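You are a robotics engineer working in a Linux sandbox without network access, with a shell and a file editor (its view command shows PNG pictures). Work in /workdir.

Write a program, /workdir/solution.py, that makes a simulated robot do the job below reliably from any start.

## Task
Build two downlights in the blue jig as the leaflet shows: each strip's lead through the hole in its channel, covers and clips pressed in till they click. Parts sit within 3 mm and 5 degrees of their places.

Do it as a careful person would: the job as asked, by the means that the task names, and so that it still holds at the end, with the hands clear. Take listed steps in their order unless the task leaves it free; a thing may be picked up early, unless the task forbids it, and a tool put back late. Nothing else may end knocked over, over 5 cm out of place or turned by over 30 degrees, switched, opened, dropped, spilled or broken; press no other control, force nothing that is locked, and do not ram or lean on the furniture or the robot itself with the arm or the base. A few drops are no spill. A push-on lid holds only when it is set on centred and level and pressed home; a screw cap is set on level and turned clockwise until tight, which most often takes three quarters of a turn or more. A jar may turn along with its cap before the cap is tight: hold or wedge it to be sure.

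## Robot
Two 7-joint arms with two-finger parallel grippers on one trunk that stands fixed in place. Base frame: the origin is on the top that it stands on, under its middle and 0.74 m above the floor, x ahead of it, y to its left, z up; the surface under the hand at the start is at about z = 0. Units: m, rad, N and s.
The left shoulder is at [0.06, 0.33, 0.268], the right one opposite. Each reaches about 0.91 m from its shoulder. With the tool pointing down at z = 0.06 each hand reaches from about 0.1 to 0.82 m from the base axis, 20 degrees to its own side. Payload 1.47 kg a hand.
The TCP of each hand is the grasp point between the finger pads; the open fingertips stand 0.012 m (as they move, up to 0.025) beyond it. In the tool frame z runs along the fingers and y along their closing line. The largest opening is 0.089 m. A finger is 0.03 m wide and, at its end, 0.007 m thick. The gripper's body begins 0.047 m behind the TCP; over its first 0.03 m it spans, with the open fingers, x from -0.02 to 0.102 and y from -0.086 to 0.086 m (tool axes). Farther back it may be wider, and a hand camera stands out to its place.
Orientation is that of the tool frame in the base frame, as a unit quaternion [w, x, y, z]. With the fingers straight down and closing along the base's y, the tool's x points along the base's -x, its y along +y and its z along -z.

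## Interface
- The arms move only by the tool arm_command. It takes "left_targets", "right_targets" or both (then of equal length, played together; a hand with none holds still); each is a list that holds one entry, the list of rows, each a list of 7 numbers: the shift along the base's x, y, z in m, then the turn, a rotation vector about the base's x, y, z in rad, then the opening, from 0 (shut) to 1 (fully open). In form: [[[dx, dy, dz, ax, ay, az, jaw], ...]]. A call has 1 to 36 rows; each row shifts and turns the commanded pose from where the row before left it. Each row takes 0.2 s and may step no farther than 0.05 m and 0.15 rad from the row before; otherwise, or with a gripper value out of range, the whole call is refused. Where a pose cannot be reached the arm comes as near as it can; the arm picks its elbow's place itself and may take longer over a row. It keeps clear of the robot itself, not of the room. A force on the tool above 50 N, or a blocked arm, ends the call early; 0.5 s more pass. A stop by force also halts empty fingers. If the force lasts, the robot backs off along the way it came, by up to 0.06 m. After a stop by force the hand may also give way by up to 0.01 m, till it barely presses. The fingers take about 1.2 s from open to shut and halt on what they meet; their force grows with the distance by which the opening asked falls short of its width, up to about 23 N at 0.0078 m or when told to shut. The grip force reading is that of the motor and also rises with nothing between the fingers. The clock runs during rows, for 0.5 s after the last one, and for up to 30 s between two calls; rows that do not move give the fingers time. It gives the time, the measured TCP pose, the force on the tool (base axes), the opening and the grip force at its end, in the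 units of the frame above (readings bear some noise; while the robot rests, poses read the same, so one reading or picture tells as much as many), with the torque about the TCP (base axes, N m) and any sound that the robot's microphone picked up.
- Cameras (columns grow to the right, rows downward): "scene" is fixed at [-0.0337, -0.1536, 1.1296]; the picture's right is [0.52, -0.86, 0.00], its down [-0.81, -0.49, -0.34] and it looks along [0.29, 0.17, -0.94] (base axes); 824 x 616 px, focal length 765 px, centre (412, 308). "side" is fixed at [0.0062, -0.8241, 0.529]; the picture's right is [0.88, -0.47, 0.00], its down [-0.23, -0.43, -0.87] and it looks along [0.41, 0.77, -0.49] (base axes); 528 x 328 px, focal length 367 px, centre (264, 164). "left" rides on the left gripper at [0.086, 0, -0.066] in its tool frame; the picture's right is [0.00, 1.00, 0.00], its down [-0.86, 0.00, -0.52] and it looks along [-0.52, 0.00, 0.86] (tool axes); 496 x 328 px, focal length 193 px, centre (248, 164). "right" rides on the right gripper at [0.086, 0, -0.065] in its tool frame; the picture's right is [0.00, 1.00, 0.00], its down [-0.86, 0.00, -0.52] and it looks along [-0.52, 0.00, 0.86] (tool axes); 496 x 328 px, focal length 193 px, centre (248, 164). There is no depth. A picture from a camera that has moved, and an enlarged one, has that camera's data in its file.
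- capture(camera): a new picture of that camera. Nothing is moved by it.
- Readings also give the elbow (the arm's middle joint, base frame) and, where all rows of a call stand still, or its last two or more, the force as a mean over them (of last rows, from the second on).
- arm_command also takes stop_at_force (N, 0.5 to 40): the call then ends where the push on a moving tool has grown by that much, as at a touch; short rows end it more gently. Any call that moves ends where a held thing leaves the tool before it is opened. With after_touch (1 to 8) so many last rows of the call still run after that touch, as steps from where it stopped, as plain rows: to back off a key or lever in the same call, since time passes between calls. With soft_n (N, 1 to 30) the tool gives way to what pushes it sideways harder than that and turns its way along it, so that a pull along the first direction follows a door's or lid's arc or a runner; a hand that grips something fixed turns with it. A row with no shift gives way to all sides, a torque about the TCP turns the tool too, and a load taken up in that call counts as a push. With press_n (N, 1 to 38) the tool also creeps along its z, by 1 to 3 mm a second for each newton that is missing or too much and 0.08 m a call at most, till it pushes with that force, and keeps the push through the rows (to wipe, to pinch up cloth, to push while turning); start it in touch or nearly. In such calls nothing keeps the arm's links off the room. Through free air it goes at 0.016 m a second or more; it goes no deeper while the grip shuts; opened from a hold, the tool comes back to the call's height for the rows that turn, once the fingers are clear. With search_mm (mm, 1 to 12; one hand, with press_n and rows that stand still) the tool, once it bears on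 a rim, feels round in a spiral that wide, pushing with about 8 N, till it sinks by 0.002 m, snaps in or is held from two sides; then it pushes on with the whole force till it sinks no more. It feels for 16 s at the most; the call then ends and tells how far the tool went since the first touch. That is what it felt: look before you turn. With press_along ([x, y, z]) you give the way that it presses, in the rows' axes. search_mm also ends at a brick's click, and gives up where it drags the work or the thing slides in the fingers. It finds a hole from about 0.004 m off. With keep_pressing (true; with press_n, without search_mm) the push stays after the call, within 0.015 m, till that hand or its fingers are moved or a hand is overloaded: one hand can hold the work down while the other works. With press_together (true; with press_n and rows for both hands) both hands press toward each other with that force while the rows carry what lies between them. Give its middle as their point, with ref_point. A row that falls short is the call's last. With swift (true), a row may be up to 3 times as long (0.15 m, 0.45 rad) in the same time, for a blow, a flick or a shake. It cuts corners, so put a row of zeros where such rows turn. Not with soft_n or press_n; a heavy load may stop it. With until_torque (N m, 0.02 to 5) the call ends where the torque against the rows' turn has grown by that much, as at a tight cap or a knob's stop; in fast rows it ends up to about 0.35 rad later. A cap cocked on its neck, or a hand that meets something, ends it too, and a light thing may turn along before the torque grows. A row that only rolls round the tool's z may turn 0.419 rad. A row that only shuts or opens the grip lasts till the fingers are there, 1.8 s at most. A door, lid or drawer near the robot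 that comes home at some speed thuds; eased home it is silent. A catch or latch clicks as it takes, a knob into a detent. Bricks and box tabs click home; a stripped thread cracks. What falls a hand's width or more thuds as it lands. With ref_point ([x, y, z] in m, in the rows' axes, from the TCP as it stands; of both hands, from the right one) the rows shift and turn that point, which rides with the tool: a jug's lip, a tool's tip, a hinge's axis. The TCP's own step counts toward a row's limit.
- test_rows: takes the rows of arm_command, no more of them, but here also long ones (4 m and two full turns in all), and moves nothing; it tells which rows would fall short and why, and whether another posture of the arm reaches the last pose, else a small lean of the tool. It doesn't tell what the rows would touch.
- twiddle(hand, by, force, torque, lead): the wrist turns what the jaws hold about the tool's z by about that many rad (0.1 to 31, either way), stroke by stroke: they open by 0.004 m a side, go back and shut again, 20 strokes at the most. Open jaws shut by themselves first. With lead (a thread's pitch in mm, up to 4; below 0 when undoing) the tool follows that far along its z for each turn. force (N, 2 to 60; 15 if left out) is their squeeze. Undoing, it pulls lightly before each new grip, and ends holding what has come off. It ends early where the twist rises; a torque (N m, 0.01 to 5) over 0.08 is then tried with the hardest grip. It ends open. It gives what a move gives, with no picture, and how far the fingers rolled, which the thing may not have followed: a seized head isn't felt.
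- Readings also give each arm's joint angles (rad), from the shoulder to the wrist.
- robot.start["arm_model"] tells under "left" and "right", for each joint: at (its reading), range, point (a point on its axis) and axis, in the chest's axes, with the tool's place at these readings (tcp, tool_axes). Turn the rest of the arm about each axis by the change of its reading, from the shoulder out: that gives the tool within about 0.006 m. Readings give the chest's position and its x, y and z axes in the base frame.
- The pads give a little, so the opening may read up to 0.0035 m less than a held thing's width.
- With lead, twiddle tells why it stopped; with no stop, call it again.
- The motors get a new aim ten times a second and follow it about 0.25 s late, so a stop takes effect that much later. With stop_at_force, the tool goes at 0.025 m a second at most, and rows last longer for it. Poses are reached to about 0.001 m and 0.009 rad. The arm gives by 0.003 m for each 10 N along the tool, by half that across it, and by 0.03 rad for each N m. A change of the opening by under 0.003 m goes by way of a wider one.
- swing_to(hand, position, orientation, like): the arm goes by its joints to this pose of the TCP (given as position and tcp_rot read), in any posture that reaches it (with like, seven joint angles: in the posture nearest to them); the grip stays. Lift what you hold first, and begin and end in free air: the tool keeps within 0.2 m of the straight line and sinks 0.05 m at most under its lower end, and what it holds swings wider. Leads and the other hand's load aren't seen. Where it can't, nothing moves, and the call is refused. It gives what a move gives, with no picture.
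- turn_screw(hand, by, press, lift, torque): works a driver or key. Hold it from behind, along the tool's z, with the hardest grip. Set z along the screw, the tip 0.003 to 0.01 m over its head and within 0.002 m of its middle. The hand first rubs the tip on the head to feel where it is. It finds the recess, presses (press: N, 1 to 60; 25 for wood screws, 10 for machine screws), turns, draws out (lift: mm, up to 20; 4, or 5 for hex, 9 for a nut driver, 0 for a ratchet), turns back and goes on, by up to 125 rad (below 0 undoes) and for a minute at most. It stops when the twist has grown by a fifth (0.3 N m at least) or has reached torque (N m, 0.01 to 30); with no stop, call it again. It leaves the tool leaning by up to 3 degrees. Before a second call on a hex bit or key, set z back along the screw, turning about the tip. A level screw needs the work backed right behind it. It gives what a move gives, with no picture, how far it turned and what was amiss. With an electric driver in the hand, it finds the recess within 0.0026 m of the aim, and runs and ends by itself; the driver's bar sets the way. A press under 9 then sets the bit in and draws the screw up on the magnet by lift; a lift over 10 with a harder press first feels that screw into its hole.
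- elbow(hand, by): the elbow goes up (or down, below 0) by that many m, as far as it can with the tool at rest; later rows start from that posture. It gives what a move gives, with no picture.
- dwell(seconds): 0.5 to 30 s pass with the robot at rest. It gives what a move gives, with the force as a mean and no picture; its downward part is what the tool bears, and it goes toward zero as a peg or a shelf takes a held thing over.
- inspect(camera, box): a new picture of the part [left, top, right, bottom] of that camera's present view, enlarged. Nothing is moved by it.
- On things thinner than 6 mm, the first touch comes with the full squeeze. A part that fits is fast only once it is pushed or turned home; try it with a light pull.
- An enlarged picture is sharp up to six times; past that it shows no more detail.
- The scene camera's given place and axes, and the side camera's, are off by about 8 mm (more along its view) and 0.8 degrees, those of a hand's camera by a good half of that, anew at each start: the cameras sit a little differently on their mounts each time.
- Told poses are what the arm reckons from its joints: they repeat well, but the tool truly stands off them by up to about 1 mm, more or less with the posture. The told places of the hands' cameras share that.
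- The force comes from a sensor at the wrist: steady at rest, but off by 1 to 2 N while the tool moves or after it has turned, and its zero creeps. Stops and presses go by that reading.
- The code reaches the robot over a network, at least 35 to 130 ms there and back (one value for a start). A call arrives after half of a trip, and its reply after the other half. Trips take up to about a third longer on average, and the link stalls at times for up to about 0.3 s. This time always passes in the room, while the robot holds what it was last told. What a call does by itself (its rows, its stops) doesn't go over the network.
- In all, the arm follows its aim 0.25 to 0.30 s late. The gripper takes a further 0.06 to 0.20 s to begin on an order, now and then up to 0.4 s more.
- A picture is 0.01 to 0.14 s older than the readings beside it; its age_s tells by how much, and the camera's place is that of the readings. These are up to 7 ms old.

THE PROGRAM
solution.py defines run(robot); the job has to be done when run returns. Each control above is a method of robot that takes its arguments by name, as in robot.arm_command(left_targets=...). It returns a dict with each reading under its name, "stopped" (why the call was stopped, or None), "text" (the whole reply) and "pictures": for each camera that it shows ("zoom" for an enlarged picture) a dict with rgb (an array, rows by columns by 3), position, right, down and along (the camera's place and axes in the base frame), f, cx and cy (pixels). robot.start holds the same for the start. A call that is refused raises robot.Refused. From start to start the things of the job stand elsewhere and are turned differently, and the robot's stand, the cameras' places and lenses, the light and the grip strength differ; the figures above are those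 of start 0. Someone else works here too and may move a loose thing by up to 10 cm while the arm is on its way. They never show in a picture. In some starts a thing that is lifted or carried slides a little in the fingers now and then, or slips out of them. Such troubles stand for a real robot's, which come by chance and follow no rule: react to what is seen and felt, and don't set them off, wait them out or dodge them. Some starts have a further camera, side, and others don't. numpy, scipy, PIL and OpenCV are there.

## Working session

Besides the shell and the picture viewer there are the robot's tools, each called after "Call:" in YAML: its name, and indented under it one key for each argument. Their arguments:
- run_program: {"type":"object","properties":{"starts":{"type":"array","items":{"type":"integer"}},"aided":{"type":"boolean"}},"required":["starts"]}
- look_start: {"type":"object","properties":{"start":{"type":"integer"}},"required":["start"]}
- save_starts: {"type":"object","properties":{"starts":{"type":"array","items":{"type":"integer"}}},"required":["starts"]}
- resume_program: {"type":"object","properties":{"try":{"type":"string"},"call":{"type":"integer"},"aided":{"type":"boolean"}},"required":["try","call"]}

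Start 0 reads:
time_s: 0.0
left_position: [0.3744, 0.1153, 0.3386]
left_tcp_rot: [0.0, 0.0, 1.0, 0.0]
left_wrist_force: [0.0, 0.0, 0.0]
left_moment: [0.0, 0.0, 0.0]
left_gripper_width: 0.0889
left_grip_force: 0.1
left_joint angles: [1.059, -0.361, -0.377, 2.058, -0.133, 1.424, -2.417]
left_elbow: [0.049, 0.3901, 0.559]
right_position: [0.3671, -0.1366, 0.3234]
right_tcp_rot: [0.0, 0.0, 1.0, 0.0]
right_wrist_force: [0.0, 0.0, 0.0]
right_moment: [0.0, 0.0, 0.0]
right_gripper_width: 0.0889
right_grip_force: 0.0
right_joint angles: [1.082, -0.438, -0.417, 2.15, -0.175, 1.4, -2.409]
right_elbow: [0.0411, -0.411, 0.5541]
chest position: [-0.0001, 0.0002, 0.268]
chest axes: [[1.0, -0.0002, 0.0], [0.0002, 1.0, 0.0], [0.0, 0.0, 1.0]]
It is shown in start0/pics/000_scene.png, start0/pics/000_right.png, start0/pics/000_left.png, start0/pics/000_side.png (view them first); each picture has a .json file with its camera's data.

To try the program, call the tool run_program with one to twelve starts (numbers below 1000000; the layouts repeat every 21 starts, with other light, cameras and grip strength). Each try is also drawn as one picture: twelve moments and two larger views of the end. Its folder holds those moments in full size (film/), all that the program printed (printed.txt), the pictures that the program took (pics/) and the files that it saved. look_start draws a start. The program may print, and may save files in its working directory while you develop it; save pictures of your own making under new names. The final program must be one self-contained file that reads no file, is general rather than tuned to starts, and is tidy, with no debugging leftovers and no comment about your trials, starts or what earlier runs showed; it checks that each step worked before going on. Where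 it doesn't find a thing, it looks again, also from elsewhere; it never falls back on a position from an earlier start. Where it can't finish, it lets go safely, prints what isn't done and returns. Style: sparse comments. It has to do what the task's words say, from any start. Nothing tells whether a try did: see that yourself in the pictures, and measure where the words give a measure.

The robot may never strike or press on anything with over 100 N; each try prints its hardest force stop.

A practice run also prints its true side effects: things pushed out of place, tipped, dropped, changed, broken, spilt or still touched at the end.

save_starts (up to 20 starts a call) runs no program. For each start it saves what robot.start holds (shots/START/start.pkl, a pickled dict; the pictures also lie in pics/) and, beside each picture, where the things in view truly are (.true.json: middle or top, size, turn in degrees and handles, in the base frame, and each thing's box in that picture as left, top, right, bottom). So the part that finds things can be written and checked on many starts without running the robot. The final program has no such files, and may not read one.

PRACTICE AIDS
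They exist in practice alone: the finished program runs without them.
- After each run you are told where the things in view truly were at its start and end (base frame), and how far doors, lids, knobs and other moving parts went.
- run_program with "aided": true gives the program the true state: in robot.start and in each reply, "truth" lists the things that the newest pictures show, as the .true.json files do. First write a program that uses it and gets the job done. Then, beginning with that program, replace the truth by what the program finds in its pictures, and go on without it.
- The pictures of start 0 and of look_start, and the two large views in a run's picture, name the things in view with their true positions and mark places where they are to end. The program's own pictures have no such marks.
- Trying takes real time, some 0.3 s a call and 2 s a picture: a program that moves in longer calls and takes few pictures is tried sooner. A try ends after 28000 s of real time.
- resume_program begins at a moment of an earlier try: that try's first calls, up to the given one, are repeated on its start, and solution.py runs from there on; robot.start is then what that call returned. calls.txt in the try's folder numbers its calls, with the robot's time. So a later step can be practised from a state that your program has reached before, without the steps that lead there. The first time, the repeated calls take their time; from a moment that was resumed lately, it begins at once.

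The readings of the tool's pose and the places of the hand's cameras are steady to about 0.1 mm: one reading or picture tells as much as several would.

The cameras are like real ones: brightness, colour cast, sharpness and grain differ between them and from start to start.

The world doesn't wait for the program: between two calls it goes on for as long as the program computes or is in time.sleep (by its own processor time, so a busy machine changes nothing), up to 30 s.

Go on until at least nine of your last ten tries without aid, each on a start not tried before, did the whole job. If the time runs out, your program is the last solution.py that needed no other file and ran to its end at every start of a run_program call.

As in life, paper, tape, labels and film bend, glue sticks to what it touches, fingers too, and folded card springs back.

```bash
cd /workdir; ls -laR . | head -50; cat start0/pics/*.json; nproc; free -g
```

```text
.:
total 16
drwxr-xr-x  4 agent agent 4096 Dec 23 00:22 .
drwxr-xr-x 22 root  root  4096 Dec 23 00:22 ..
drwxr-xr-x  2 agent agent 4096 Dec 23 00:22 pics
drwxr-xr-x  3 agent agent 4096 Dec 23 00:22 start0

./pics:
total 8
drwxr-xr-x 2 agent agent 4096 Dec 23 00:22 .
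drwxr-xr-x 4 agent agent 4096 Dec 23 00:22 ..

./start0:
total 12
drwxr-xr-x 3 agent agent 4096 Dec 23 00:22 .
drwxr-xr-x 4 agent agent 4096 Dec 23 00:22 ..
drwxr-xr-x 2 agent agent 4096 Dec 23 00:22 pics

./start0/pics:
total 1548
drwxr-xr-x 2 agent agent   4096 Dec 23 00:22 .
drwxr-xr-x 3 agent agent   4096 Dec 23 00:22 ..
-rw-r--r-- 1 agent agent    195 Jan  1  1970 000_left.json
-rw-r--r-- 1 agent agent 269327 Jan  1  1970 000_left.png
-rw-r--r-- 1 agent agent    194 Jan  1  1970 000_right.json
-rw-r--r-- 1 agent agent 241284 Jan  1  1970 000_right.png
-rw-r--r-- 1 agent agent    200 Jan  1  1970 000_scene.json
-rw-r--r-- 1 agent agent 777726 Jan  1  1970 000_scene.png
-rw-r--r-- 1 agent agent    197 Jan  1  1970 000_side.json
-rw-r--r-- 1 agent agent 270206 Jan  1  1970 000_side.png
{"position": [0.2877, 0.1162, 0.4043], "right": [0.0001, 1.0, 0.0002], "down": [0.8557, -0.0002, 0.5175], "along": [0.5175, 0.0002, -0.8557], "f": 192.9, "cx": 248.0, "cy": 164.0, "age_s": 0.032}{"position": [0.2809, -0.1364, 0.388], "right": [-0.0002, 1.0, -0.0001], "down": [0.8562, 0.0002, 0.5167], "along": [0.5167, -0.0, -0.8562], "f": 192.9, "cx": 248.0, "cy": 164.0, "age_s": 0.018}{"position": [-0.0337, -0.1536, 1.1296], "right": [0.5155, -0.8569, 0.0], "down": [-0.8065, -0.4852, -0.3377], "along": [0.2894, 0.1741, -0.9413], "f": 764.6, "cx": 412.0, "cy": 308.0, "age_s": 0.021}{"position": [0.0062, -0.8241, 0.529], "right": [0.8846, -0.4663, 0.0], "down": [-0.2276, -0.4318, -0.8728], "along": [0.407, 0.7721, -0.4881], "f": 367.1, "cx": 264.0, "cy": 164.0, "age_s": 0.024}2
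               total        used        free      shared  buff/cache   available
Mem:               3           0           3           0           0           3
Swap:              0           0           0
```

View /workdir/start0/pics/000_scene.png

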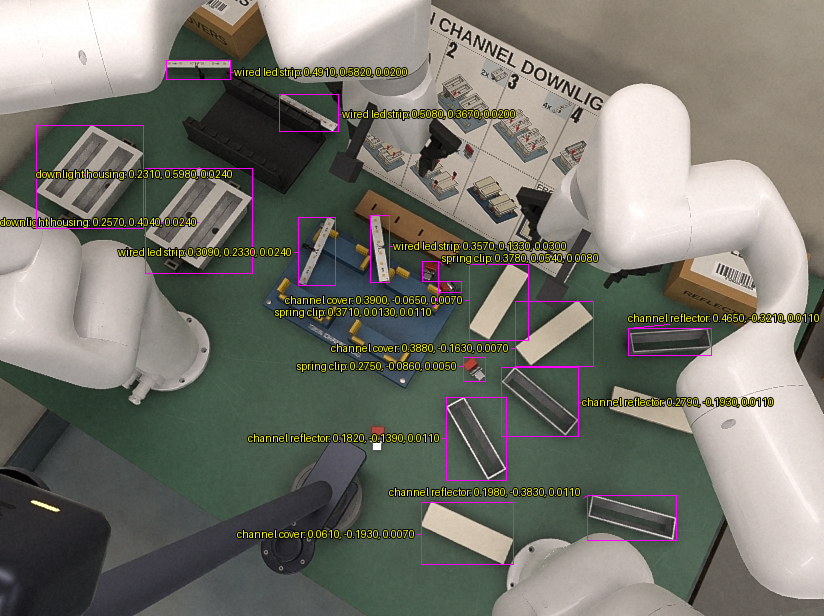

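View /workdir/start0/pics/000_right.png

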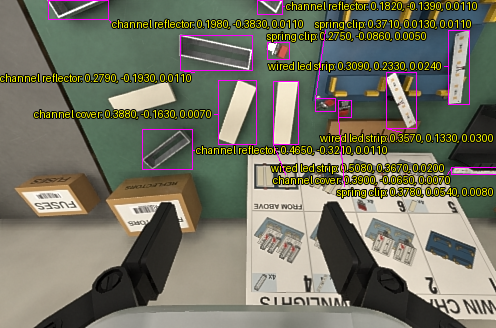

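View /workdir/start0/pics/000_left.png

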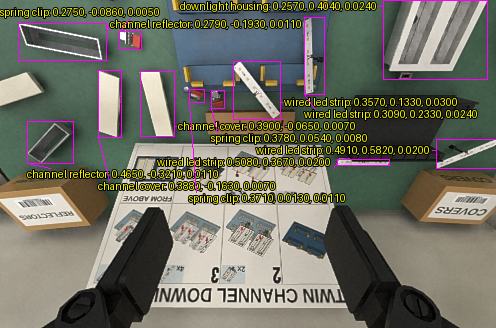

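View /workdir/start0/pics/000_side.png

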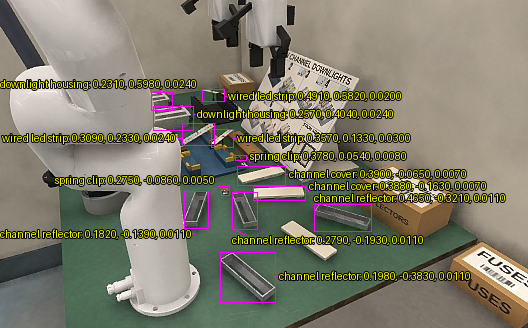

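Call:
save_starts:
  starts: [0,1,2,3,4,5,6,7,8,9,10,11,12,13,14,15,16,17,18,19]

```text
shots/0: start.pkl, pics/000_scene.true.json, pics/000_right.true.json, pics/000_left.true.json, pics/000_side.true.json
shots/1: start.pkl, pics/000_scene.true.json, pics/000_right.true.json, pics/000_left.true.json, pics/000_side.true.json
shots/2: start.pkl, pics/000_scene.true.json, pics/000_right.true.json, pics/000_left.true.json, pics/000_side.true.json
shots/3: start.pkl, pics/000_scene.true.json, pics/000_right.true.json, pics/000_left.true.json, pics/000_side.true.json
shots/4: start.pkl, pics/000_scene.true.json, pics/000_right.true.json, pics/000_left.true.json, pics/000_side.true.json
shots/5: start.pkl, pics/000_scene.true.json, pics/000_right.true.json, pics/000_left.true.json, pics/000_side.true.json
shots/6: start.pkl, pics/000_scene.true.json, pics/000_right.true.json, pics/000_left.true.json, pics/000_side.true.json
shots/7: start.pkl, pics/000_scene.true.json, pics/000_right.true.json, pics/000_left.true.json, pics/000_side.true.json
shots/8: start.pkl, pics/000_scene.true.json, pics/000_right.true.json, pics/000_left.true.json, pics/000_side.true.json
shots/9: start.pkl, pics/000_scene.true.json, pics/000_right.true.json, pics/000_left.true.json, pics/000_side.true.json
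shots/10: start.pkl, pics/000_scene.true.json, pics/000_right.true.json, pics/000_left.true.json, pics/000_side.true.json
shots/11: start.pkl, pics/000_scene.true.json, pics/000_right.true.json, pics/000_left.true.json, pics/000_side.true.json
shots/12: start.pkl, pics/000_scene.true.json, pics/000_right.true.json, pics/000_left.true.json, pics/000_side.true.json
shots/13: start.pkl, pics/000_scene.true.json, pics/000_right.true.json, pics/000_left.true.json, pics/000_side.true.json
shots/14: start.pkl, pics/000_scene.true.json, pics/000_right.true.json, pics/000_left.true.json, pics/000_side.true.json
shots/15: start.pkl, pics/000_scene.true.json, pics/000_right.true.json, pics/000_left.true.json, pics/000_side.true.json
shots/16: start.pkl, pics/000_scene.true.json, pics/000_right.true.json, pics/000_left.true.json, pics/000_side.true.json
shots/17: start.pkl, pics/000_scene.true.json, pics/000_right.true.json, pics/000_left.true.json, pics/000_side.true.json
shots/18: start.pkl, pics/000_scene.true.json, pics/000_right.true.json, pics/000_left.true.json, pics/000_side.true.json
shots/19: start.pkl, pics/000_scene.true.json, pics/000_right.true.json, pics/000_left.true.json, pics/000_side.true.json
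```

```bash
cd /workdir; python3 -c "import numpy, scipy, cv2, PIL, sys; print(sys.version, numpy.__version__, scipy.__version__, cv2.__version__, PIL.__version__)"; pip list 2>/dev/null; which gcc g++ cc; df -h .
```

```text
3.13.15 (main, Aug  5 2026, 12:25:43) [GCC 15.3.0] 2.3.5 1.16.1 4.12.0 12.3.0
Filesystem      Size  Used Avail Use% Mounted on
/dev/vda        252G  1.4G   80G   2% /which: no gcc in (/usr/local/sbin:/usr/local/bin:/usr/sbin:/usr/bin:/sbin:/bin)
which: no g++ in (/usr/local/sbin:/usr/local/bin:/usr/sbin:/usr/bin:/sbin:/bin)
which: no cc in (/usr/local/sbin:/usr/local/bin:/usr/sbin:/usr/bin:/sbin:/bin)
```

```bash
cd /workdir; ls shots/0 shots/0/pics; cat shots/0/pics/000_scene.true.json; echo; cat shots/0/pics/000_left.true.json; python3 -c "
import pickle
d=pickle.load(open('shots/0/start.pkl','rb'))
for k,v in d.items():
    if k=='pictures':
        for c,p in v.items(): print(c,{a:(b if a!='rgb' else b.shape) for a,b in p.items()})
    else: print(k,':',v)
"
```

```text
shots/0:
pics
start.pkl

shots/0/pics:
000_left.json
000_left.png
000_left.true.json
000_right.json
000_right.png
000_right.true.json
000_scene.json
000_scene.png
000_scene.true.json
000_side.json
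000_side.png
000_side.true.json
{"time_s": 0.0, "things": [{"name": "downlight housing", "centre": [0.257, 0.404, 0.024], "size": [0.175, 0.104, 0.048], "yaw": -1.0, "tilt": 0, "foot_top_z": [0.0, 0.048], "box": [145, 168, 252, 273]}, {"name": "wired led strip", "centre": [0.508, 0.367, 0.02], "size": [0.112, 0.015, 0.04], "yaw": 89.0, "tilt": 0, "foot_top_z": [0.0, 0.04], "box": [279, 94, 338, 131]}, {"name": "channel reflector", "centre": [0.182, -0.139, 0.011], "size": [0.121, 0.031, 0.021], "yaw": -120.0, "tilt": 0, "foot_top_z": [0.0, 0.021], "box": [446, 397, 506, 480]}, {"name": "wired led strip", "centre": [0.491, 0.582, 0.02], "size": [0.112, 0.015, 0.04], "yaw": 121.0, "tilt": 0, "foot_top_z": [0.0, 0.04], "box": [166, 60, 230, 79]}, {"name": "channel reflector", "centre": [0.465, -0.321, 0.011], "size": [0.121, 0.031, 0.021], "yaw": -55.0, "tilt": 0, "foot_top_z": [0.0, 0.021], "box": [628, 328, 711, 355]}, {"name": "downlight housing", "centre": [0.231, 0.598, 0.024], "size": [0.175, 0.104, 0.048], "yaw": -179.0, "tilt": 0, "foot_top_z": [0.0, 0.048], "box": [36, 125, 143, 228]}, {"name": "wired led strip", "centre": [0.357, 0.133, 0.03], "size": [0.112, 0.015, 0.04], "yaw": -141.0, "tilt": 0, "foot_top_z": [0.01, 0.05], "box": [370, 215, 389, 282]}, {"name": "channel reflector", "centre": [0.279, -0.193, 0.011], "size": [0.121, 0.031, 0.021], "yaw": -101.0, "tilt": 0, "foot_top_z": [0.0, 0.021], "box": [501, 367, 578, 436]}, {"name": "wired led strip", "centre": [0.309, 0.233, 0.024], "size": [0.112, 0.015, 0.04], "yaw": 5.0, "tilt": 55, "foot_top_z": [-0.012, 0.059], "box": [298, 217, 335, 285]}, {"name": "channel reflector", "centre": [0.198, -0.383, 0.011], "size": [0.121, 0.031, 0.021], "yaw": -74.0, "tilt": 0, "foot_top_z": [0.0, 0.021], "box": [587, 495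, 676, 540]}, {"name": "channel cover", "centre": [0.39, -0.065, 0.007], "size": [0.127, 0.037, 0.014], "yaw": -1.0, "tilt": 0, "foot_top_z": [0.0, 0.014], "box": [469, 264, 528, 340]}, {"name": "spring clip", "centre": [0.275, -0.086, 0.005], "size": [0.009, 0.02, 0.035], "yaw": -111.0, "tilt": 90, "foot_top_z": [0.0, 0.009], "box": [463, 357, 485, 381]}, {"name": "channel cover", "centre": [0.388, -0.163, 0.007], "size": [0.127, 0.037, 0.014], "yaw": -22.0, "tilt": 0, "foot_top_z": [0.0, 0.014], "box": [515, 301, 593, 366]}, {"name": "spring clip", "centre": [0.378, 0.054, 0.008], "size": [0.009, 0.02, 0.035], "yaw": -168.0, "tilt": 108, "foot_top_z": [-0.002, 0.017], "box": [422, 261, 438, 281]}, {"name": "channel cover", "centre": [0.061, -0.193, 0.007], "size": [0.127, 0.037, 0.014], "yaw": -84.0, "tilt": 0, "foot_top_z": [0.0, 0.014], "box": [421, 502, 513, 564]}, {"name": "spring clip", "centre": [0.371, 0.013, 0.011], "size": [0.009, 0.02, 0.035], "yaw": -171.0, "tilt": 63, "foot_top_z": [-0.005, 0.028], "box": [438, 281, 461, 292]}]}
{"time_s": 0.0, "things": [{"name": "downlight housing", "centre": [0.257, 0.404, 0.024], "size": [0.175, 0.104, 0.048], "yaw": -1.0, "tilt": 0, "foot_top_z": [0.0, 0.048], "box": [383, 0, 487, 79]}, {"name": "wired led strip", "centre": [0.508, 0.367, 0.02], "size": [0.112, 0.015, 0.04], "yaw": 89.0, "tilt": 0, "foot_top_z": [0.0, 0.04], "box": [337, 159, 389, 165]}, {"name": "channel reflector", "centre": [0.182, -0.139, 0.011], "size": [0.121, 0.031, 0.021], "yaw": -120.0, "tilt": 0, "foot_top_z": [0.0, 0.021]}, {"name": "wired led strip", "centre": [0.491, 0.582, 0.02], "size": [0.112, 0.015, 0.04], "yaw": 121.0, "tilt": 0, "foot_top_z": [0.0, 0.04], "box": [436, 139, 496, 168]}, {"name": "channel reflector", "centre": [0.465, -0.321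, 0.011], "size": [0.121, 0.031, 0.021], "yaw": -55.0, "tilt": 0, "foot_top_z": [0.0, 0.021], "box": [27, 121, 73, 163]}, {"name": "downlight housing", "centre": [0.231, 0.598, 0.024], "size": [0.175, 0.104, 0.048], "yaw": -179.0, "tilt": 0, "foot_top_z": [0.0, 0.048]}, {"name": "wired led strip", "centre": [0.357, 0.133, 0.03], "size": [0.112, 0.015, 0.04], "yaw": -141.0, "tilt": 0, "foot_top_z": [0.01, 0.05], "box": [233, 61, 280, 119]}, {"name": "channel reflector", "centre": [0.279, -0.193, 0.011], "size": [0.121, 0.031, 0.021], "yaw": -101.0, "tilt": 0, "foot_top_z": [0.0, 0.021], "box": [18, 23, 106, 60]}, {"name": "wired led strip", "centre": [0.309, 0.233, 0.024], "size": [0.112, 0.015, 0.04], "yaw": 5.0, "tilt": 55, "foot_top_z": [-0.012, 0.059], "box": [304, 17, 324, 94]}, {"name": "channel reflector", "centre": [0.198, -0.383, 0.011], "size": [0.121, 0.031, 0.021], "yaw": -74.0, "tilt": 0, "foot_top_z": [0.0, 0.021]}, {"name": "channel cover", "centre": [0.39, -0.065, 0.007], "size": [0.127, 0.037, 0.014], "yaw": -1.0, "tilt": 0, "foot_top_z": [0.0, 0.014], "box": [140, 71, 174, 136]}, {"name": "spring clip", "centre": [0.275, -0.086, 0.005], "size": [0.009, 0.02, 0.035], "yaw": -111.0, "tilt": 90, "foot_top_z": [0.0, 0.009], "box": [119, 31, 141, 49]}, {"name": "channel cover", "centre": [0.388, -0.163, 0.007], "size": [0.127, 0.037, 0.014], "yaw": -22.0, "tilt": 0, "foot_top_z": [0.0, 0.014], "box": [98, 70, 121, 137]}, {"name": "spring clip", "centre": [0.378, 0.054, 0.008], "size": [0.009, 0.02, 0.035], "yaw": -168.0, "tilt": 108, "foot_top_z": [-0.002, 0.017], "box": [211, 90, 224, 108]}, {"name": "channel cover", "centre": [0.061, -0.193, 0.007], "size": [0.127, 0.037, 0.014], "yaw": -84.0, "tilt": 0, "foot_top_z": [0.0, 0.014]}, {"name": "spring clip",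 "centre": [0.371, 0.013, 0.011], "size": [0.009, 0.02, 0.035], "yaw": -171.0, "tilt": 63, "foot_top_z": [-0.005, 0.028], "box": [189, 89, 204, 102]}]}stopped : None
text : time_s: 0.0
left_position: [0.3744, 0.1153, 0.3386]
left_tcp_rot: [0.0, 0.0, 1.0, 0.0]
left_wrist_force: [0.0, 0.0, 0.0]
left_moment: [0.0, 0.0, 0.0]
left_gripper_width: 0.0889
left_grip_force: 0.1
left_joint angles: [1.059, -0.361, -0.377, 2.058, -0.133, 1.424, -2.417]
left_elbow: [0.049, 0.3901, 0.559]
right_position: [0.3671, -0.1366, 0.3234]
right_tcp_rot: [0.0, 0.0, 1.0, 0.0]
right_wrist_force: [0.0, 0.0, 0.0]
right_moment: [0.0, 0.0, 0.0]
right_gripper_width: 0.0889
right_grip_force: 0.0
right_joint angles: [1.082, -0.438, -0.417, 2.15, -0.175, 1.4, -2.409]
right_elbow: [0.0411, -0.411, 0.5541]
chest position: [-0.0001, 0.0002, 0.268]
chest axes: [[1.0, -0.0002, 0.0], [0.0002, 1.0, 0.0], [0.0, 0.0, 1.0]]
time_s : 0.0
left_position : [0.3744, 0.1153, 0.3386]
left_tcp_rot : [0.0, 0.0, 1.0, 0.0]
left_wrist_force : [0.0, 0.0, 0.0]
left_moment : [0.0, 0.0, 0.0]
left_gripper_width : 0.0889
left_grip_force : 0.1
left_joint angles : [1.059, -0.361, -0.377, 2.058, -0.133, 1.424, -2.417]
left_elbow : [0.049, 0.3901, 0.559]
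right_position : [0.3671, -0.1366, 0.3234]
right_tcp_rot : [0.0, 0.0, 1.0, 0.0]
right_wrist_force : [0.0, 0.0, 0.0]
right_moment : [0.0, 0.0, 0.0]
right_gripper_width : 0.0889
right_grip_force : 0.0
right_joint angles : [1.082, -0.438, -0.417, 2.15, -0.175, 1.4, -2.409]
right_elbow : [0.0411, -0.411, 0.5541]
chest position : [-0.0001, 0.0002, 0.268]
chest axes : [[1.0, -0.0002, 0.0], [0.0002, 1.0, 0.0], [0.0, 0.0, 1.0]]
scene {'position': array([-0.0337, -0.1536,  1.1296]), 'right': array([ 0.5155, -0.8569,  0.    ]), 'down': array([-0.8065, -0.4852, -0.3377]), 'along': array([ 0.2894,  0.1741, -0.9413]), 'f': 764.6, 'cx': 412.0, 'cy': 308.0, 'age_s': 0.021, 'rgb': (616, 824, 3)}
right {'position': array([ 0.2809, -0.1364,  0.388 ]), 'right': array([-2.e-04,  1.e+00, -1.e-04]), 'down': array([8.562e-01, 2.000e-04, 5.167e-01]), 'along': array([ 0.5167, -0.    , -0.8562]), 'f': 192.9, 'cx': 248.0, 'cy': 164.0, 'age_s': 0.018, 'rgb': (328, 496, 3)}
left {'position': array([0.2877, 0.1162, 0.4043]), 'right': array([1.e-04, 1.e+00, 2.e-04]), 'down': array([ 8.557e-01, -2.000e-04,  5.175e-01]), 'along': array([ 5.175e-01,  2.000e-04, -8.557e-01]), 'f': 192.9, 'cx': 248.0, 'cy': 164.0, 'age_s': 0.032, 'rgb': (328, 496, 3)}
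side {'position': array([ 0.0062, -0.8241,  0.529 ]), 'right': array([ 0.8846, -0.4663,  0.    ]), 'down': array([-0.2276, -0.4318, -0.8728]), 'along': array([ 0.407 ,  0.7721, -0.4881]), 'f': 367.1, 'cx': 264.0, 'cy': 164.0, 'age_s': 0.024, 'rgb': (328, 528, 3)}
arm_model : {'left': {'at': [1.05959, -0.36198, -0.37682, 2.05705, -0.1323, 1.42419, -2.41746], 'range': [[-3.05433, 3.05433], [-2.02458, 2.05949], [-3.05433, 3.05433], [-0.05236, 3.15905], [-3.05433, 3.05433], [-1.65806, 3.10669], [-3.05433, 3.05433]], 'point': [[0.06, 0.33, 0.0], [0.06, 0.33, 0.0], [0.0092, 0.4205, 0.2741], [0.0484, 0.3901, 0.2913], [0.3173, 0.1658, 0.3173], [0.3173, 0.1658, 0.3173], [0.3742, 0.1154, 0.2204]], 'axis': [[0.0, 0.0, -1.0], [0.8722, 0.4892, 0.0], [0.1732, -0.3088, -0.9352], [0.6426, 0.755, -0.1303], [-0.7408, 0.6557, 0.146], [0.6628, 0.7488, 0.0002], [-0.0002, 0.0, 1.0]], 'slides': [False, False, False, False, False, False, False], 'tcp': [0.3743, 0.1154, 0.0706], 'tool_axes': [[-1.0, 0.0005, -0.0002], [0.0005, 1.0, 0.0], [0.0002, 0.0, -1.0]]}, 'right': {'at': [1.0828, -0.43773, -0.41661, 2.1499, -0.17523, 1.3994, -2.40925], 'range': [[-3.05433, 3.05433], [-2.02458, 2.05949], [-3.05433, 3.05433], [-0.05236, 3.15905], [-3.05433, 3.05433], [-1.65806, 3.10669], [-3.05433, 3.05433]], 'point': [[0.06, -0.33, 0.0], [0.06, -0.33, 0.0], [0.0018, -0.4397, 0.2654], [0.0409, -0.4112, 0.2858], [0.3107, -0.1871, 0.3023], [0.3107, -0.1871, 0.3023], [0.3672, -0.1363, 0.2052]], 'axis': [[0.0, 0.0, 1.0], [-0.8833, 0.4688, 0.0], [-0.1987, -0.3744, 0.9057], [-0.6359, 0.7525, 0.1715], [0.7329, 0.6584, -0.1712], [-0.6683, 0.7439, -0.0002], [-0.0004, -0.0007, -1.0]], 'slides': [False, False, False, False, False, False, False], 'tcp': [0.3671, -0.1364, 0.0554], 'tool_axes': [[-1.0, 0.0004, 0.0004], [0.0004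, 1.0, -0.0007], [-0.0004, -0.0007, -1.0]]}}
```

```bash
cd /workdir; mkdir -p v; python3 -c "
import cv2, numpy as np
for k in range(0,20,4):
    ims=[cv2.imread(f'shots/{i}/pics/000_scene.png') for i in range(k,k+4)]
    print([i.shape for i in ims])
    ims=[cv2.resize(i,(824,616)) for i in ims]
    cv2.imwrite(f'v/m{k}.png',np.vstack([np.hstack(ims[:2]),np.hstack(ims[2:])]))
"
```

```text
[(616, 824, 3), (616, 824, 3), (616, 824, 3), (616, 824, 3)]
[(616, 824, 3), (616, 824, 3), (616, 824, 3), (616, 824, 3)]
[(616, 824, 3), (616, 824, 3), (616, 824, 3), (616, 824, 3)]
[(616, 824, 3), (616, 824, 3), (616, 824, 3), (616, 824, 3)]
[(616, 824, 3), (616, 824, 3), (616, 824, 3), (616, 824, 3)]
```

View /workdir/v/m0.png

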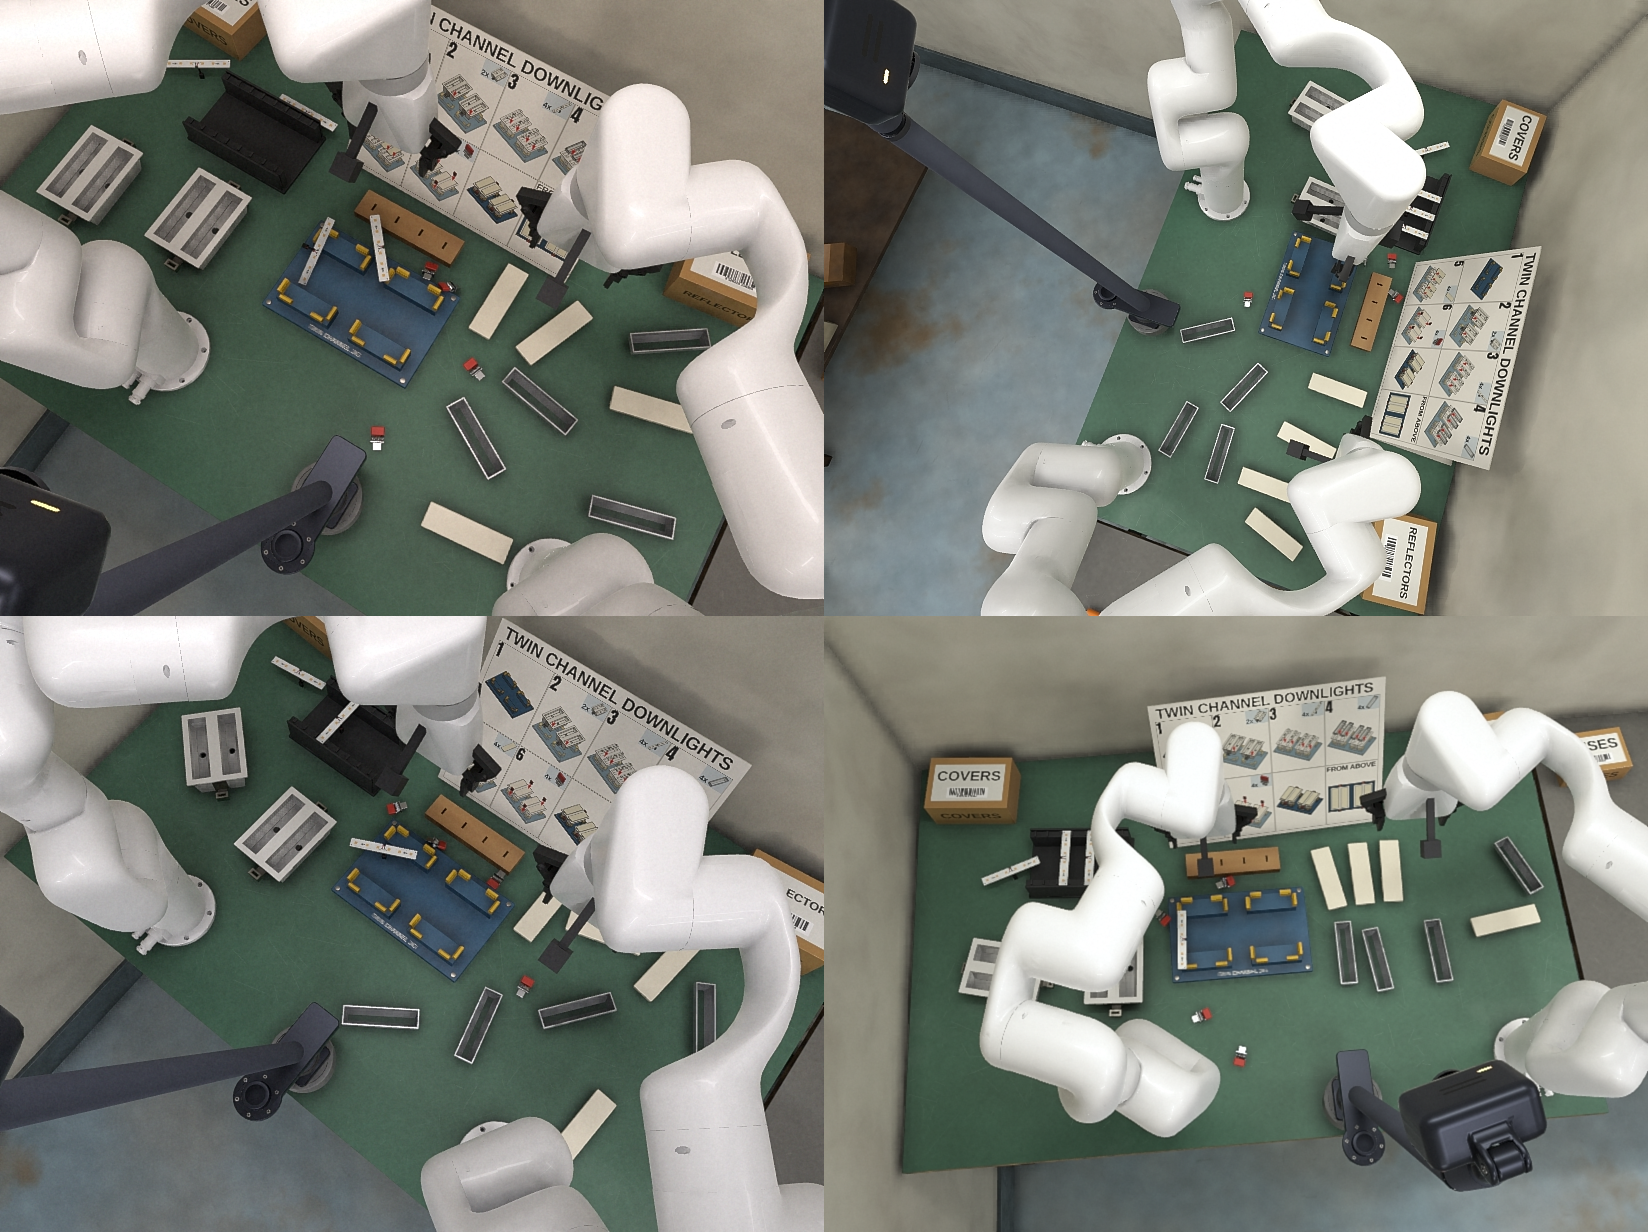

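```bash
cd /workdir; cat > ortho.py <<'EOF'
import cv2, numpy as np, pickle, sys
def ortho(p, x0=-0.05,x1=0.62,y0=-0.62,y1=0.8,res=0.0018,z=0.01):
    xs=np.arange(x1,x0,-res); ys=np.arange(y1,y0,-res)
    X,Y=np.meshgrid(xs,ys,indexing='ij')
    P=np.stack([X,Y,np.full_like(X,z)],-1)-p['position']
    d=P@p['along']
    u=(P@p['right'])/d*p['f']+p['cx']-.5; v=(P@p['down'])/d*p['f']+p['cy']-.5
    return cv2.remap(np.ascontiguousarray(p['rgb'][...,::-1]),u.astype('f4'),v.astype('f4'),cv2.INTER_CUBIC)
if __name__=='__main__':
    for k in (4,12):
        ims=[]
        for i in range(k,k+8):
            d=pickle.load(open(f'shots/{i}/start.pkl','rb'))
            im=ortho(d['pictures']['scene'])
            cv2.putText(im,str(i),(10,30),0,1,(0,255,255),2)
            ims.append(im)
        cv2.imwrite(f'v/o{k}.png',np.vstack([np.hstack(ims[j:j+2]) for j in range(0,8,2)]))
EOF
python3 ortho.py
python3 -c "
import pickle,numpy as np
for i in range(20):
    d=pickle.load(open(f'shots/{i}/start.pkl','rb'))
    s=d['pictures']['scene']
    print(i,list(d['pictures']),s['position'],s['f'],d['pictures']['left']['f'],d['left_position'],d['right_position'],d['chest position'],d['arm_model']['left']['point'][0],d['arm_model']['right']['point'][0])
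"
```

```text
0 ['scene', 'right', 'left', 'side'] [-0.0337 -0.1536  1.1296] 764.6 192.9 [0.3744, 0.1153, 0.3386] [0.3671, -0.1366, 0.3234] [-0.0001, 0.0002, 0.268] [0.06, 0.33, 0.0] [0.06, -0.33, 0.0]
1 ['scene', 'right', 'left', 'side'] [ 0.2659 -0.162   1.1994] 525.4 192.9 [0.35, 0.1745, 0.3401] [0.4608, -0.1733, 0.2719] [-0.0001, -0.0, 0.2679] [0.06, 0.33, 0.0] [0.06, -0.33, 0.0]
2 ['scene', 'right', 'left', 'side'] [-0.0116 -0.2337  1.1599] 729.3 192.9 [0.3896, 0.0451, 0.3342] [0.3235, -0.2204, 0.3606] [0.0001, -0.0001, 0.2679] [0.06, 0.33, 0.0] [0.06, -0.33, 0.0]
3 ['scene', 'right', 'left', 'side'] [-0.1931  0.2094  1.5096] 846.2 192.9 [0.4089, 0.2168, 0.2809] [0.3777, -0.1015, 0.3507] [0.0, -0.0, 0.2681] [0.06, 0.33, 0.0] [0.06, -0.33, 0.0]
4 ['scene', 'right', 'left', 'side'] [-0.1065  0.1108  1.1462] 846.2 192.9 [0.3937, 0.2432, 0.2934] [0.3813, -0.0914, 0.3467] [0.0001, -0.0001, 0.2679] [0.06, 0.33, 0.0] [0.06, -0.33, 0.0]
5 ['scene', 'right', 'left', 'side'] [-0.1114  0.0166  1.1326] 714.2 192.9 [0.3548, 0.298, 0.3442] [0.4545, -0.0887, 0.2639] [0.0, 0.0001, 0.2681] [0.06, 0.33, 0.0] [0.06, -0.33, 0.0]
6 ['scene', 'right', 'left', 'side'] [-0.0458 -0.1325  1.1301] 706.5 192.9 [0.5329, 0.0765, 0.2673] [0.3756, -0.2702, 0.3384] [-0.0, -0.0, 0.2679] [0.06, 0.33, 0.0] [0.06, -0.33, 0.0]
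7 ['scene', 'right', 'left', 'side'] [-0.0374 -0.1649  1.1838] 766.7 192.9 [0.4853, 0.0983, 0.2757] [0.498, -0.3172, 0.2593] [0.0002, -0.0002, 0.2681] [0.06, 0.33, 0.0] [0.06, -0.33, 0.0]
8 ['scene', 'right', 'left', 'side'] [-0.0194 -0.1703  1.0955] 733.6 192.9 [0.4587, 0.0621, 0.2631] [0.3479, -0.3051, 0.347] [0.0001, 0.0001, 0.2679] [0.06, 0.33, 0.0] [0.06, -0.33, 0.0]
9 ['scene', 'right', 'left', 'side'] [0.1548 0.0932 1.2093] 673.8 192.9 [0.3754, 0.1106, 0.3363] [0.4046, -0.225, 0.2892] [0.0003, -0.0, 0.2681] [0.06, 0.33, 0.0] [0.06, -0.33, 0.0]
10 ['scene', 'right', 'left', 'side'] [0.3226 0.1435 1.254 ] 549.2 192.9 [0.4626, 0.0233, 0.2892] [0.4245, -0.4007, 0.3002] [0.0, -0.0001, 0.2681] [0.06, 0.33, 0.0] [0.06, -0.33, 0.0]
11 ['scene', 'right', 'left', 'side'] [0.0941 0.1148 1.1939] 747.1 192.9 [0.4416, 0.1373, 0.2667] [0.4973, -0.3664, 0.2731] [0.0, -0.0, 0.2681] [0.06, 0.33, 0.0] [0.06, -0.33, 0.0]
12 ['scene', 'right', 'left', 'side'] [0.4964 0.0085 1.1892] 682.4 192.9 [0.4834, 0.0871, 0.2655] [0.37, -0.277, 0.3182] [0.0001, 0.0001, 0.2681] [0.06, 0.33, 0.0] [0.06, -0.33, 0.0]
13 ['scene', 'right', 'left', 'side'] [0.3039 0.1423 1.2403] 571.3 192.9 [0.3925, 0.2447, 0.3416] [0.3835, -0.0781, 0.2965] [0.0001, -0.0002, 0.268] [0.06, 0.33, 0.0] [0.06, -0.33, 0.0]
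14 ['scene', 'right', 'left', 'side'] [-0.0943  0.0212  0.7798] 356.2 192.9 [0.3639, 0.1439, 0.312] [0.3751, -0.1127, 0.3315] [-0.0, -0.0001, 0.268] [0.06, 0.33, 0.0] [0.06, -0.33, 0.0]
15 ['scene', 'right', 'left', 'side'] [ 0.3582 -0.0671  1.2511] 503.9 192.9 [0.3698, 0.1292, 0.3088] [0.3516, -0.1729, 0.338] [-0.0001, 0.0, 0.2679] [0.06, 0.33, 0.0] [0.06, -0.33, 0.0]
16 ['scene', 'right', 'left', 'side'] [0.0553 0.2133 1.182 ] 727.6 192.9 [0.4039, 0.2261, 0.3129] [0.4377, -0.151, 0.2549] [0.0, 0.0002, 0.268] [0.06, 0.33, 0.0] [0.06, -0.33, 0.0]
17 ['scene', 'right', 'left', 'side'] [-0.0297  0.0527  1.1636] 787.9 192.9 [0.463, -0.001, 0.2548] [0.4376, -0.4755, 0.2989] [0.0001, -0.0001, 0.268] [0.06, 0.33, 0.0] [0.06, -0.33, 0.0]
18 ['scene', 'right', 'left', 'side'] [0.501  0.0471 1.1497] 712.9 192.9 [0.385, 0.2566, 0.283] [0.3789, -0.0995, 0.3447] [0.0, -0.0001, 0.268] [0.06, 0.33, 0.0] [0.06, -0.33, 0.0]
19 ['scene', 'right', 'left', 'side'] [0.5228 0.0556 1.5606] 816.1 192.9 [0.4627, -0.0193, 0.2979] [0.3916, -0.5073, 0.2945] [0.0, 0.0, 0.268] [0.06, 0.33, 0.0] [0.06, -0.33, 0.0]
```

View /workdir/v/o4.png

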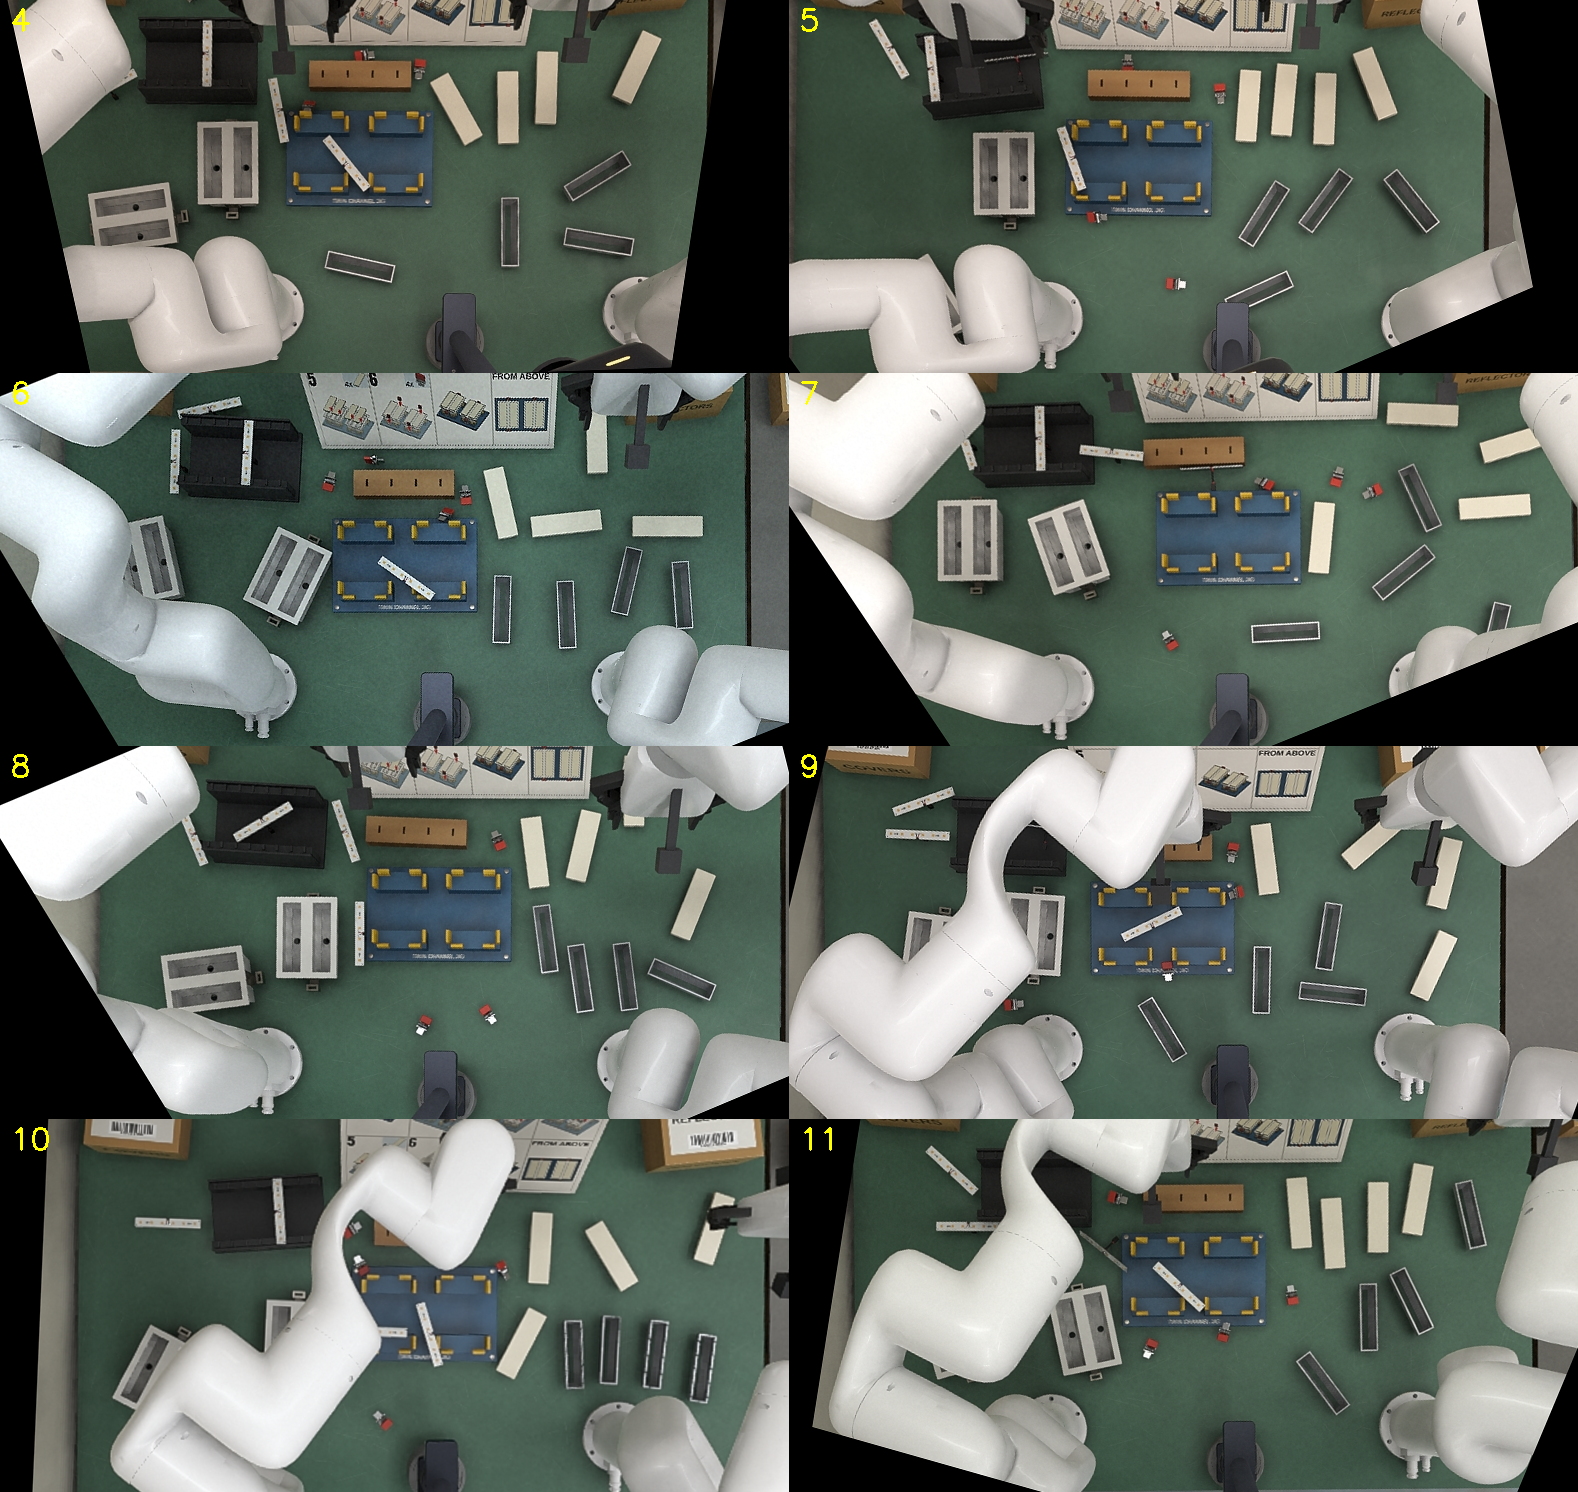

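View /workdir/v/o12.png

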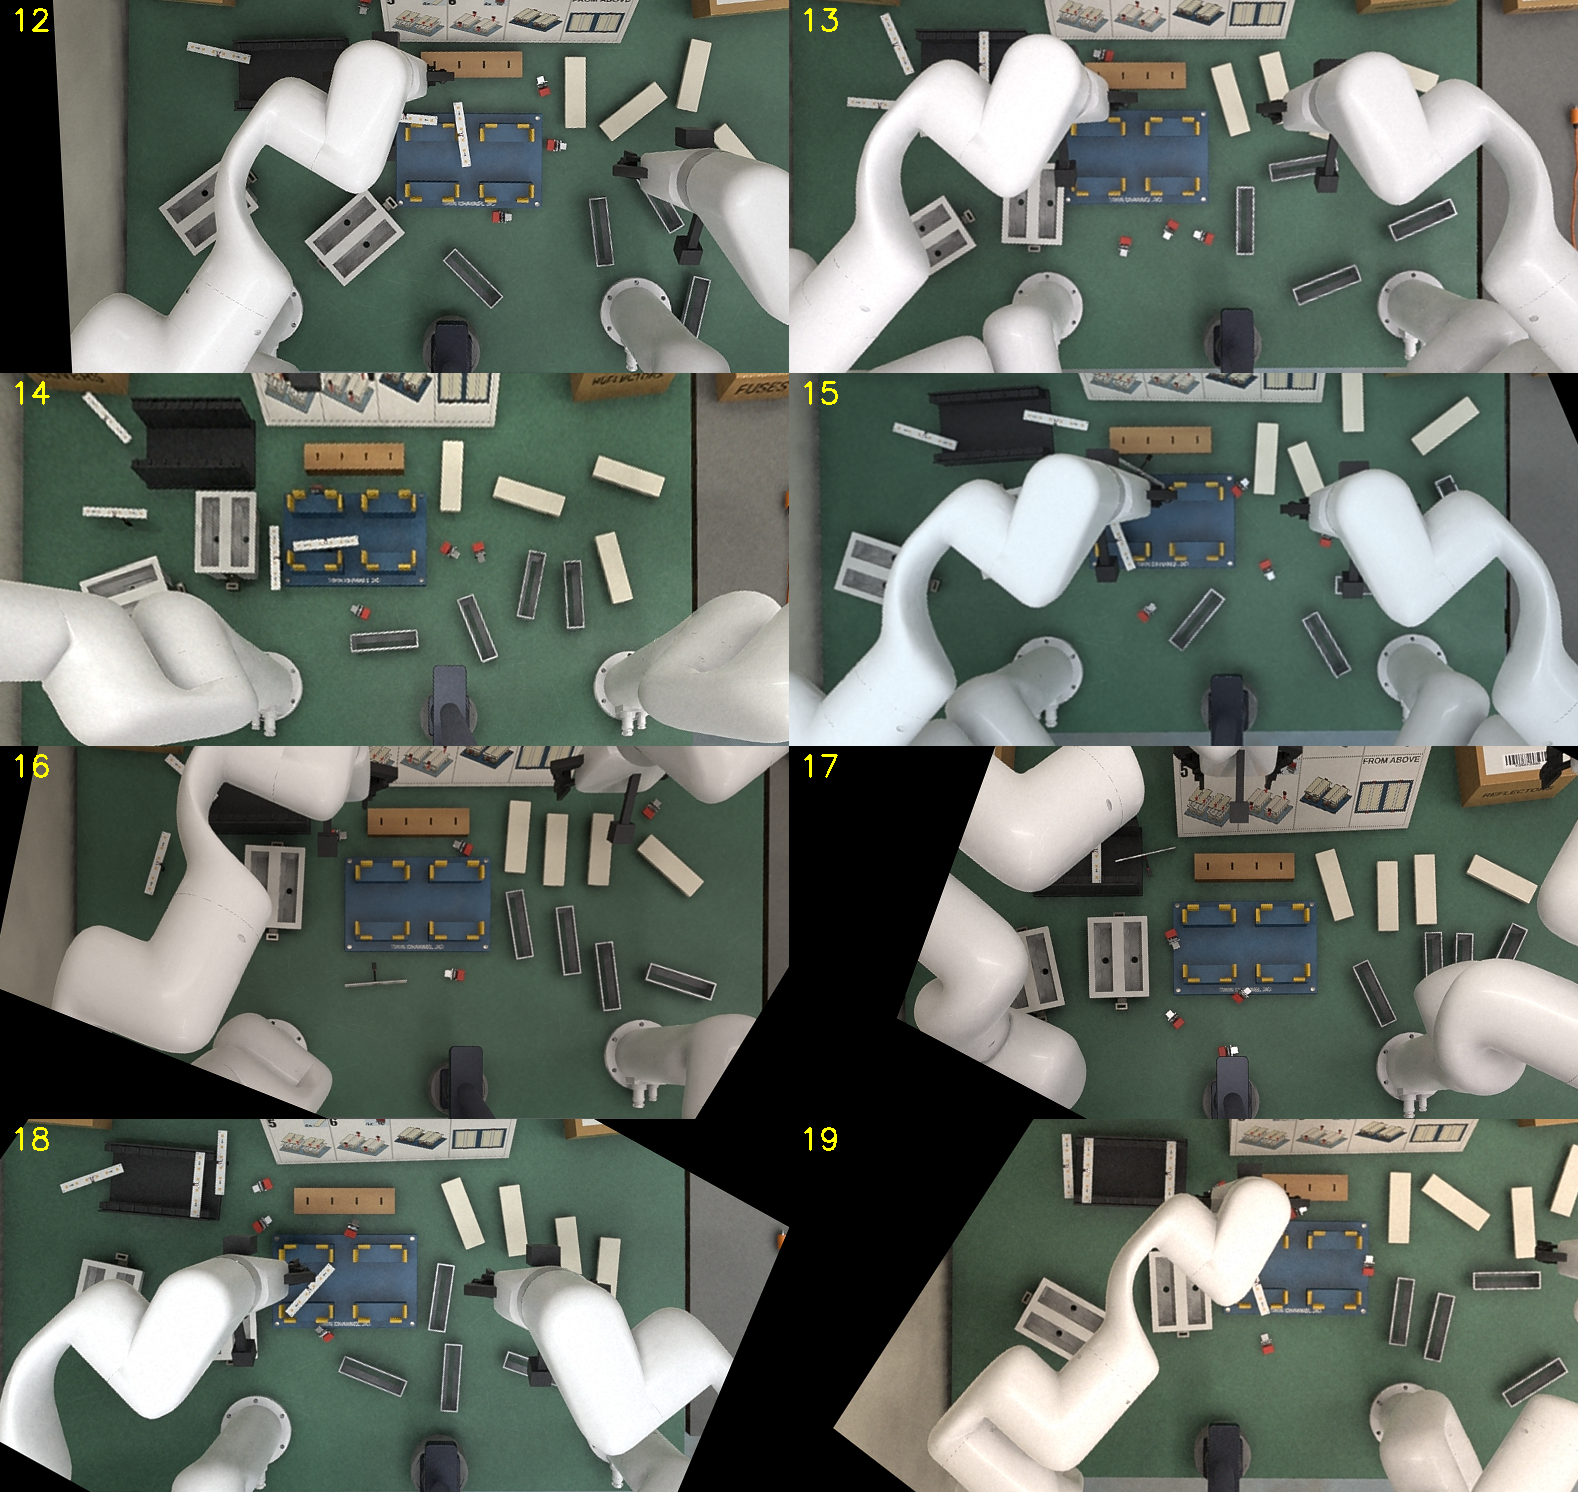

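```bash
cd /workdir; cat > solution.py <<'EOF'
import numpy as np, time, pickle, os
def run(robot):
    t=time.time()
    print(os.getcwd(), os.cpu_count())
    print([a for a in dir(robot) if not a.startswith('_')])
    print(robot.start.get('truth'))
    r=robot.arm_command(left_targets=[[[0,0.03,0,0,0,0,1]]*8],right_targets=[[[0,-0.03,0,0,0,0,1]]*8])
    print(time.time()-t, r.keys(), r['text'], list(r['pictures']))
    r=robot.capture(camera='scene'); print(time.time()-t, r.keys(), r['text'])
    for box in ([540,240,720,360],[540,350,720,470],[430,225,590,360]):
        r=robot.inspect(camera='scene',box=box); print(time.time()-t, {k:(v if k!='rgb' else v.shape) for k,v in r['pictures']['zoom'].items()})
    print(r['text'])
    r=robot.arm_command(left_targets=[[[0.012,-0.038,-0.004,0,0,0,1]]*10])
    r=robot.capture(camera='left'); print(time.time()-t)
    for box in ([80,60,250,180],[240,60,410,180],[80,160,250,280],[240,160,410,280]):
        r=robot.inspect(camera='left',box=box); print(time.time()-t, {k:(v if k!='rgb' else v.shape) for k,v in r['pictures']['zoom'].items()})
EOF
```

```text
(no output)
```

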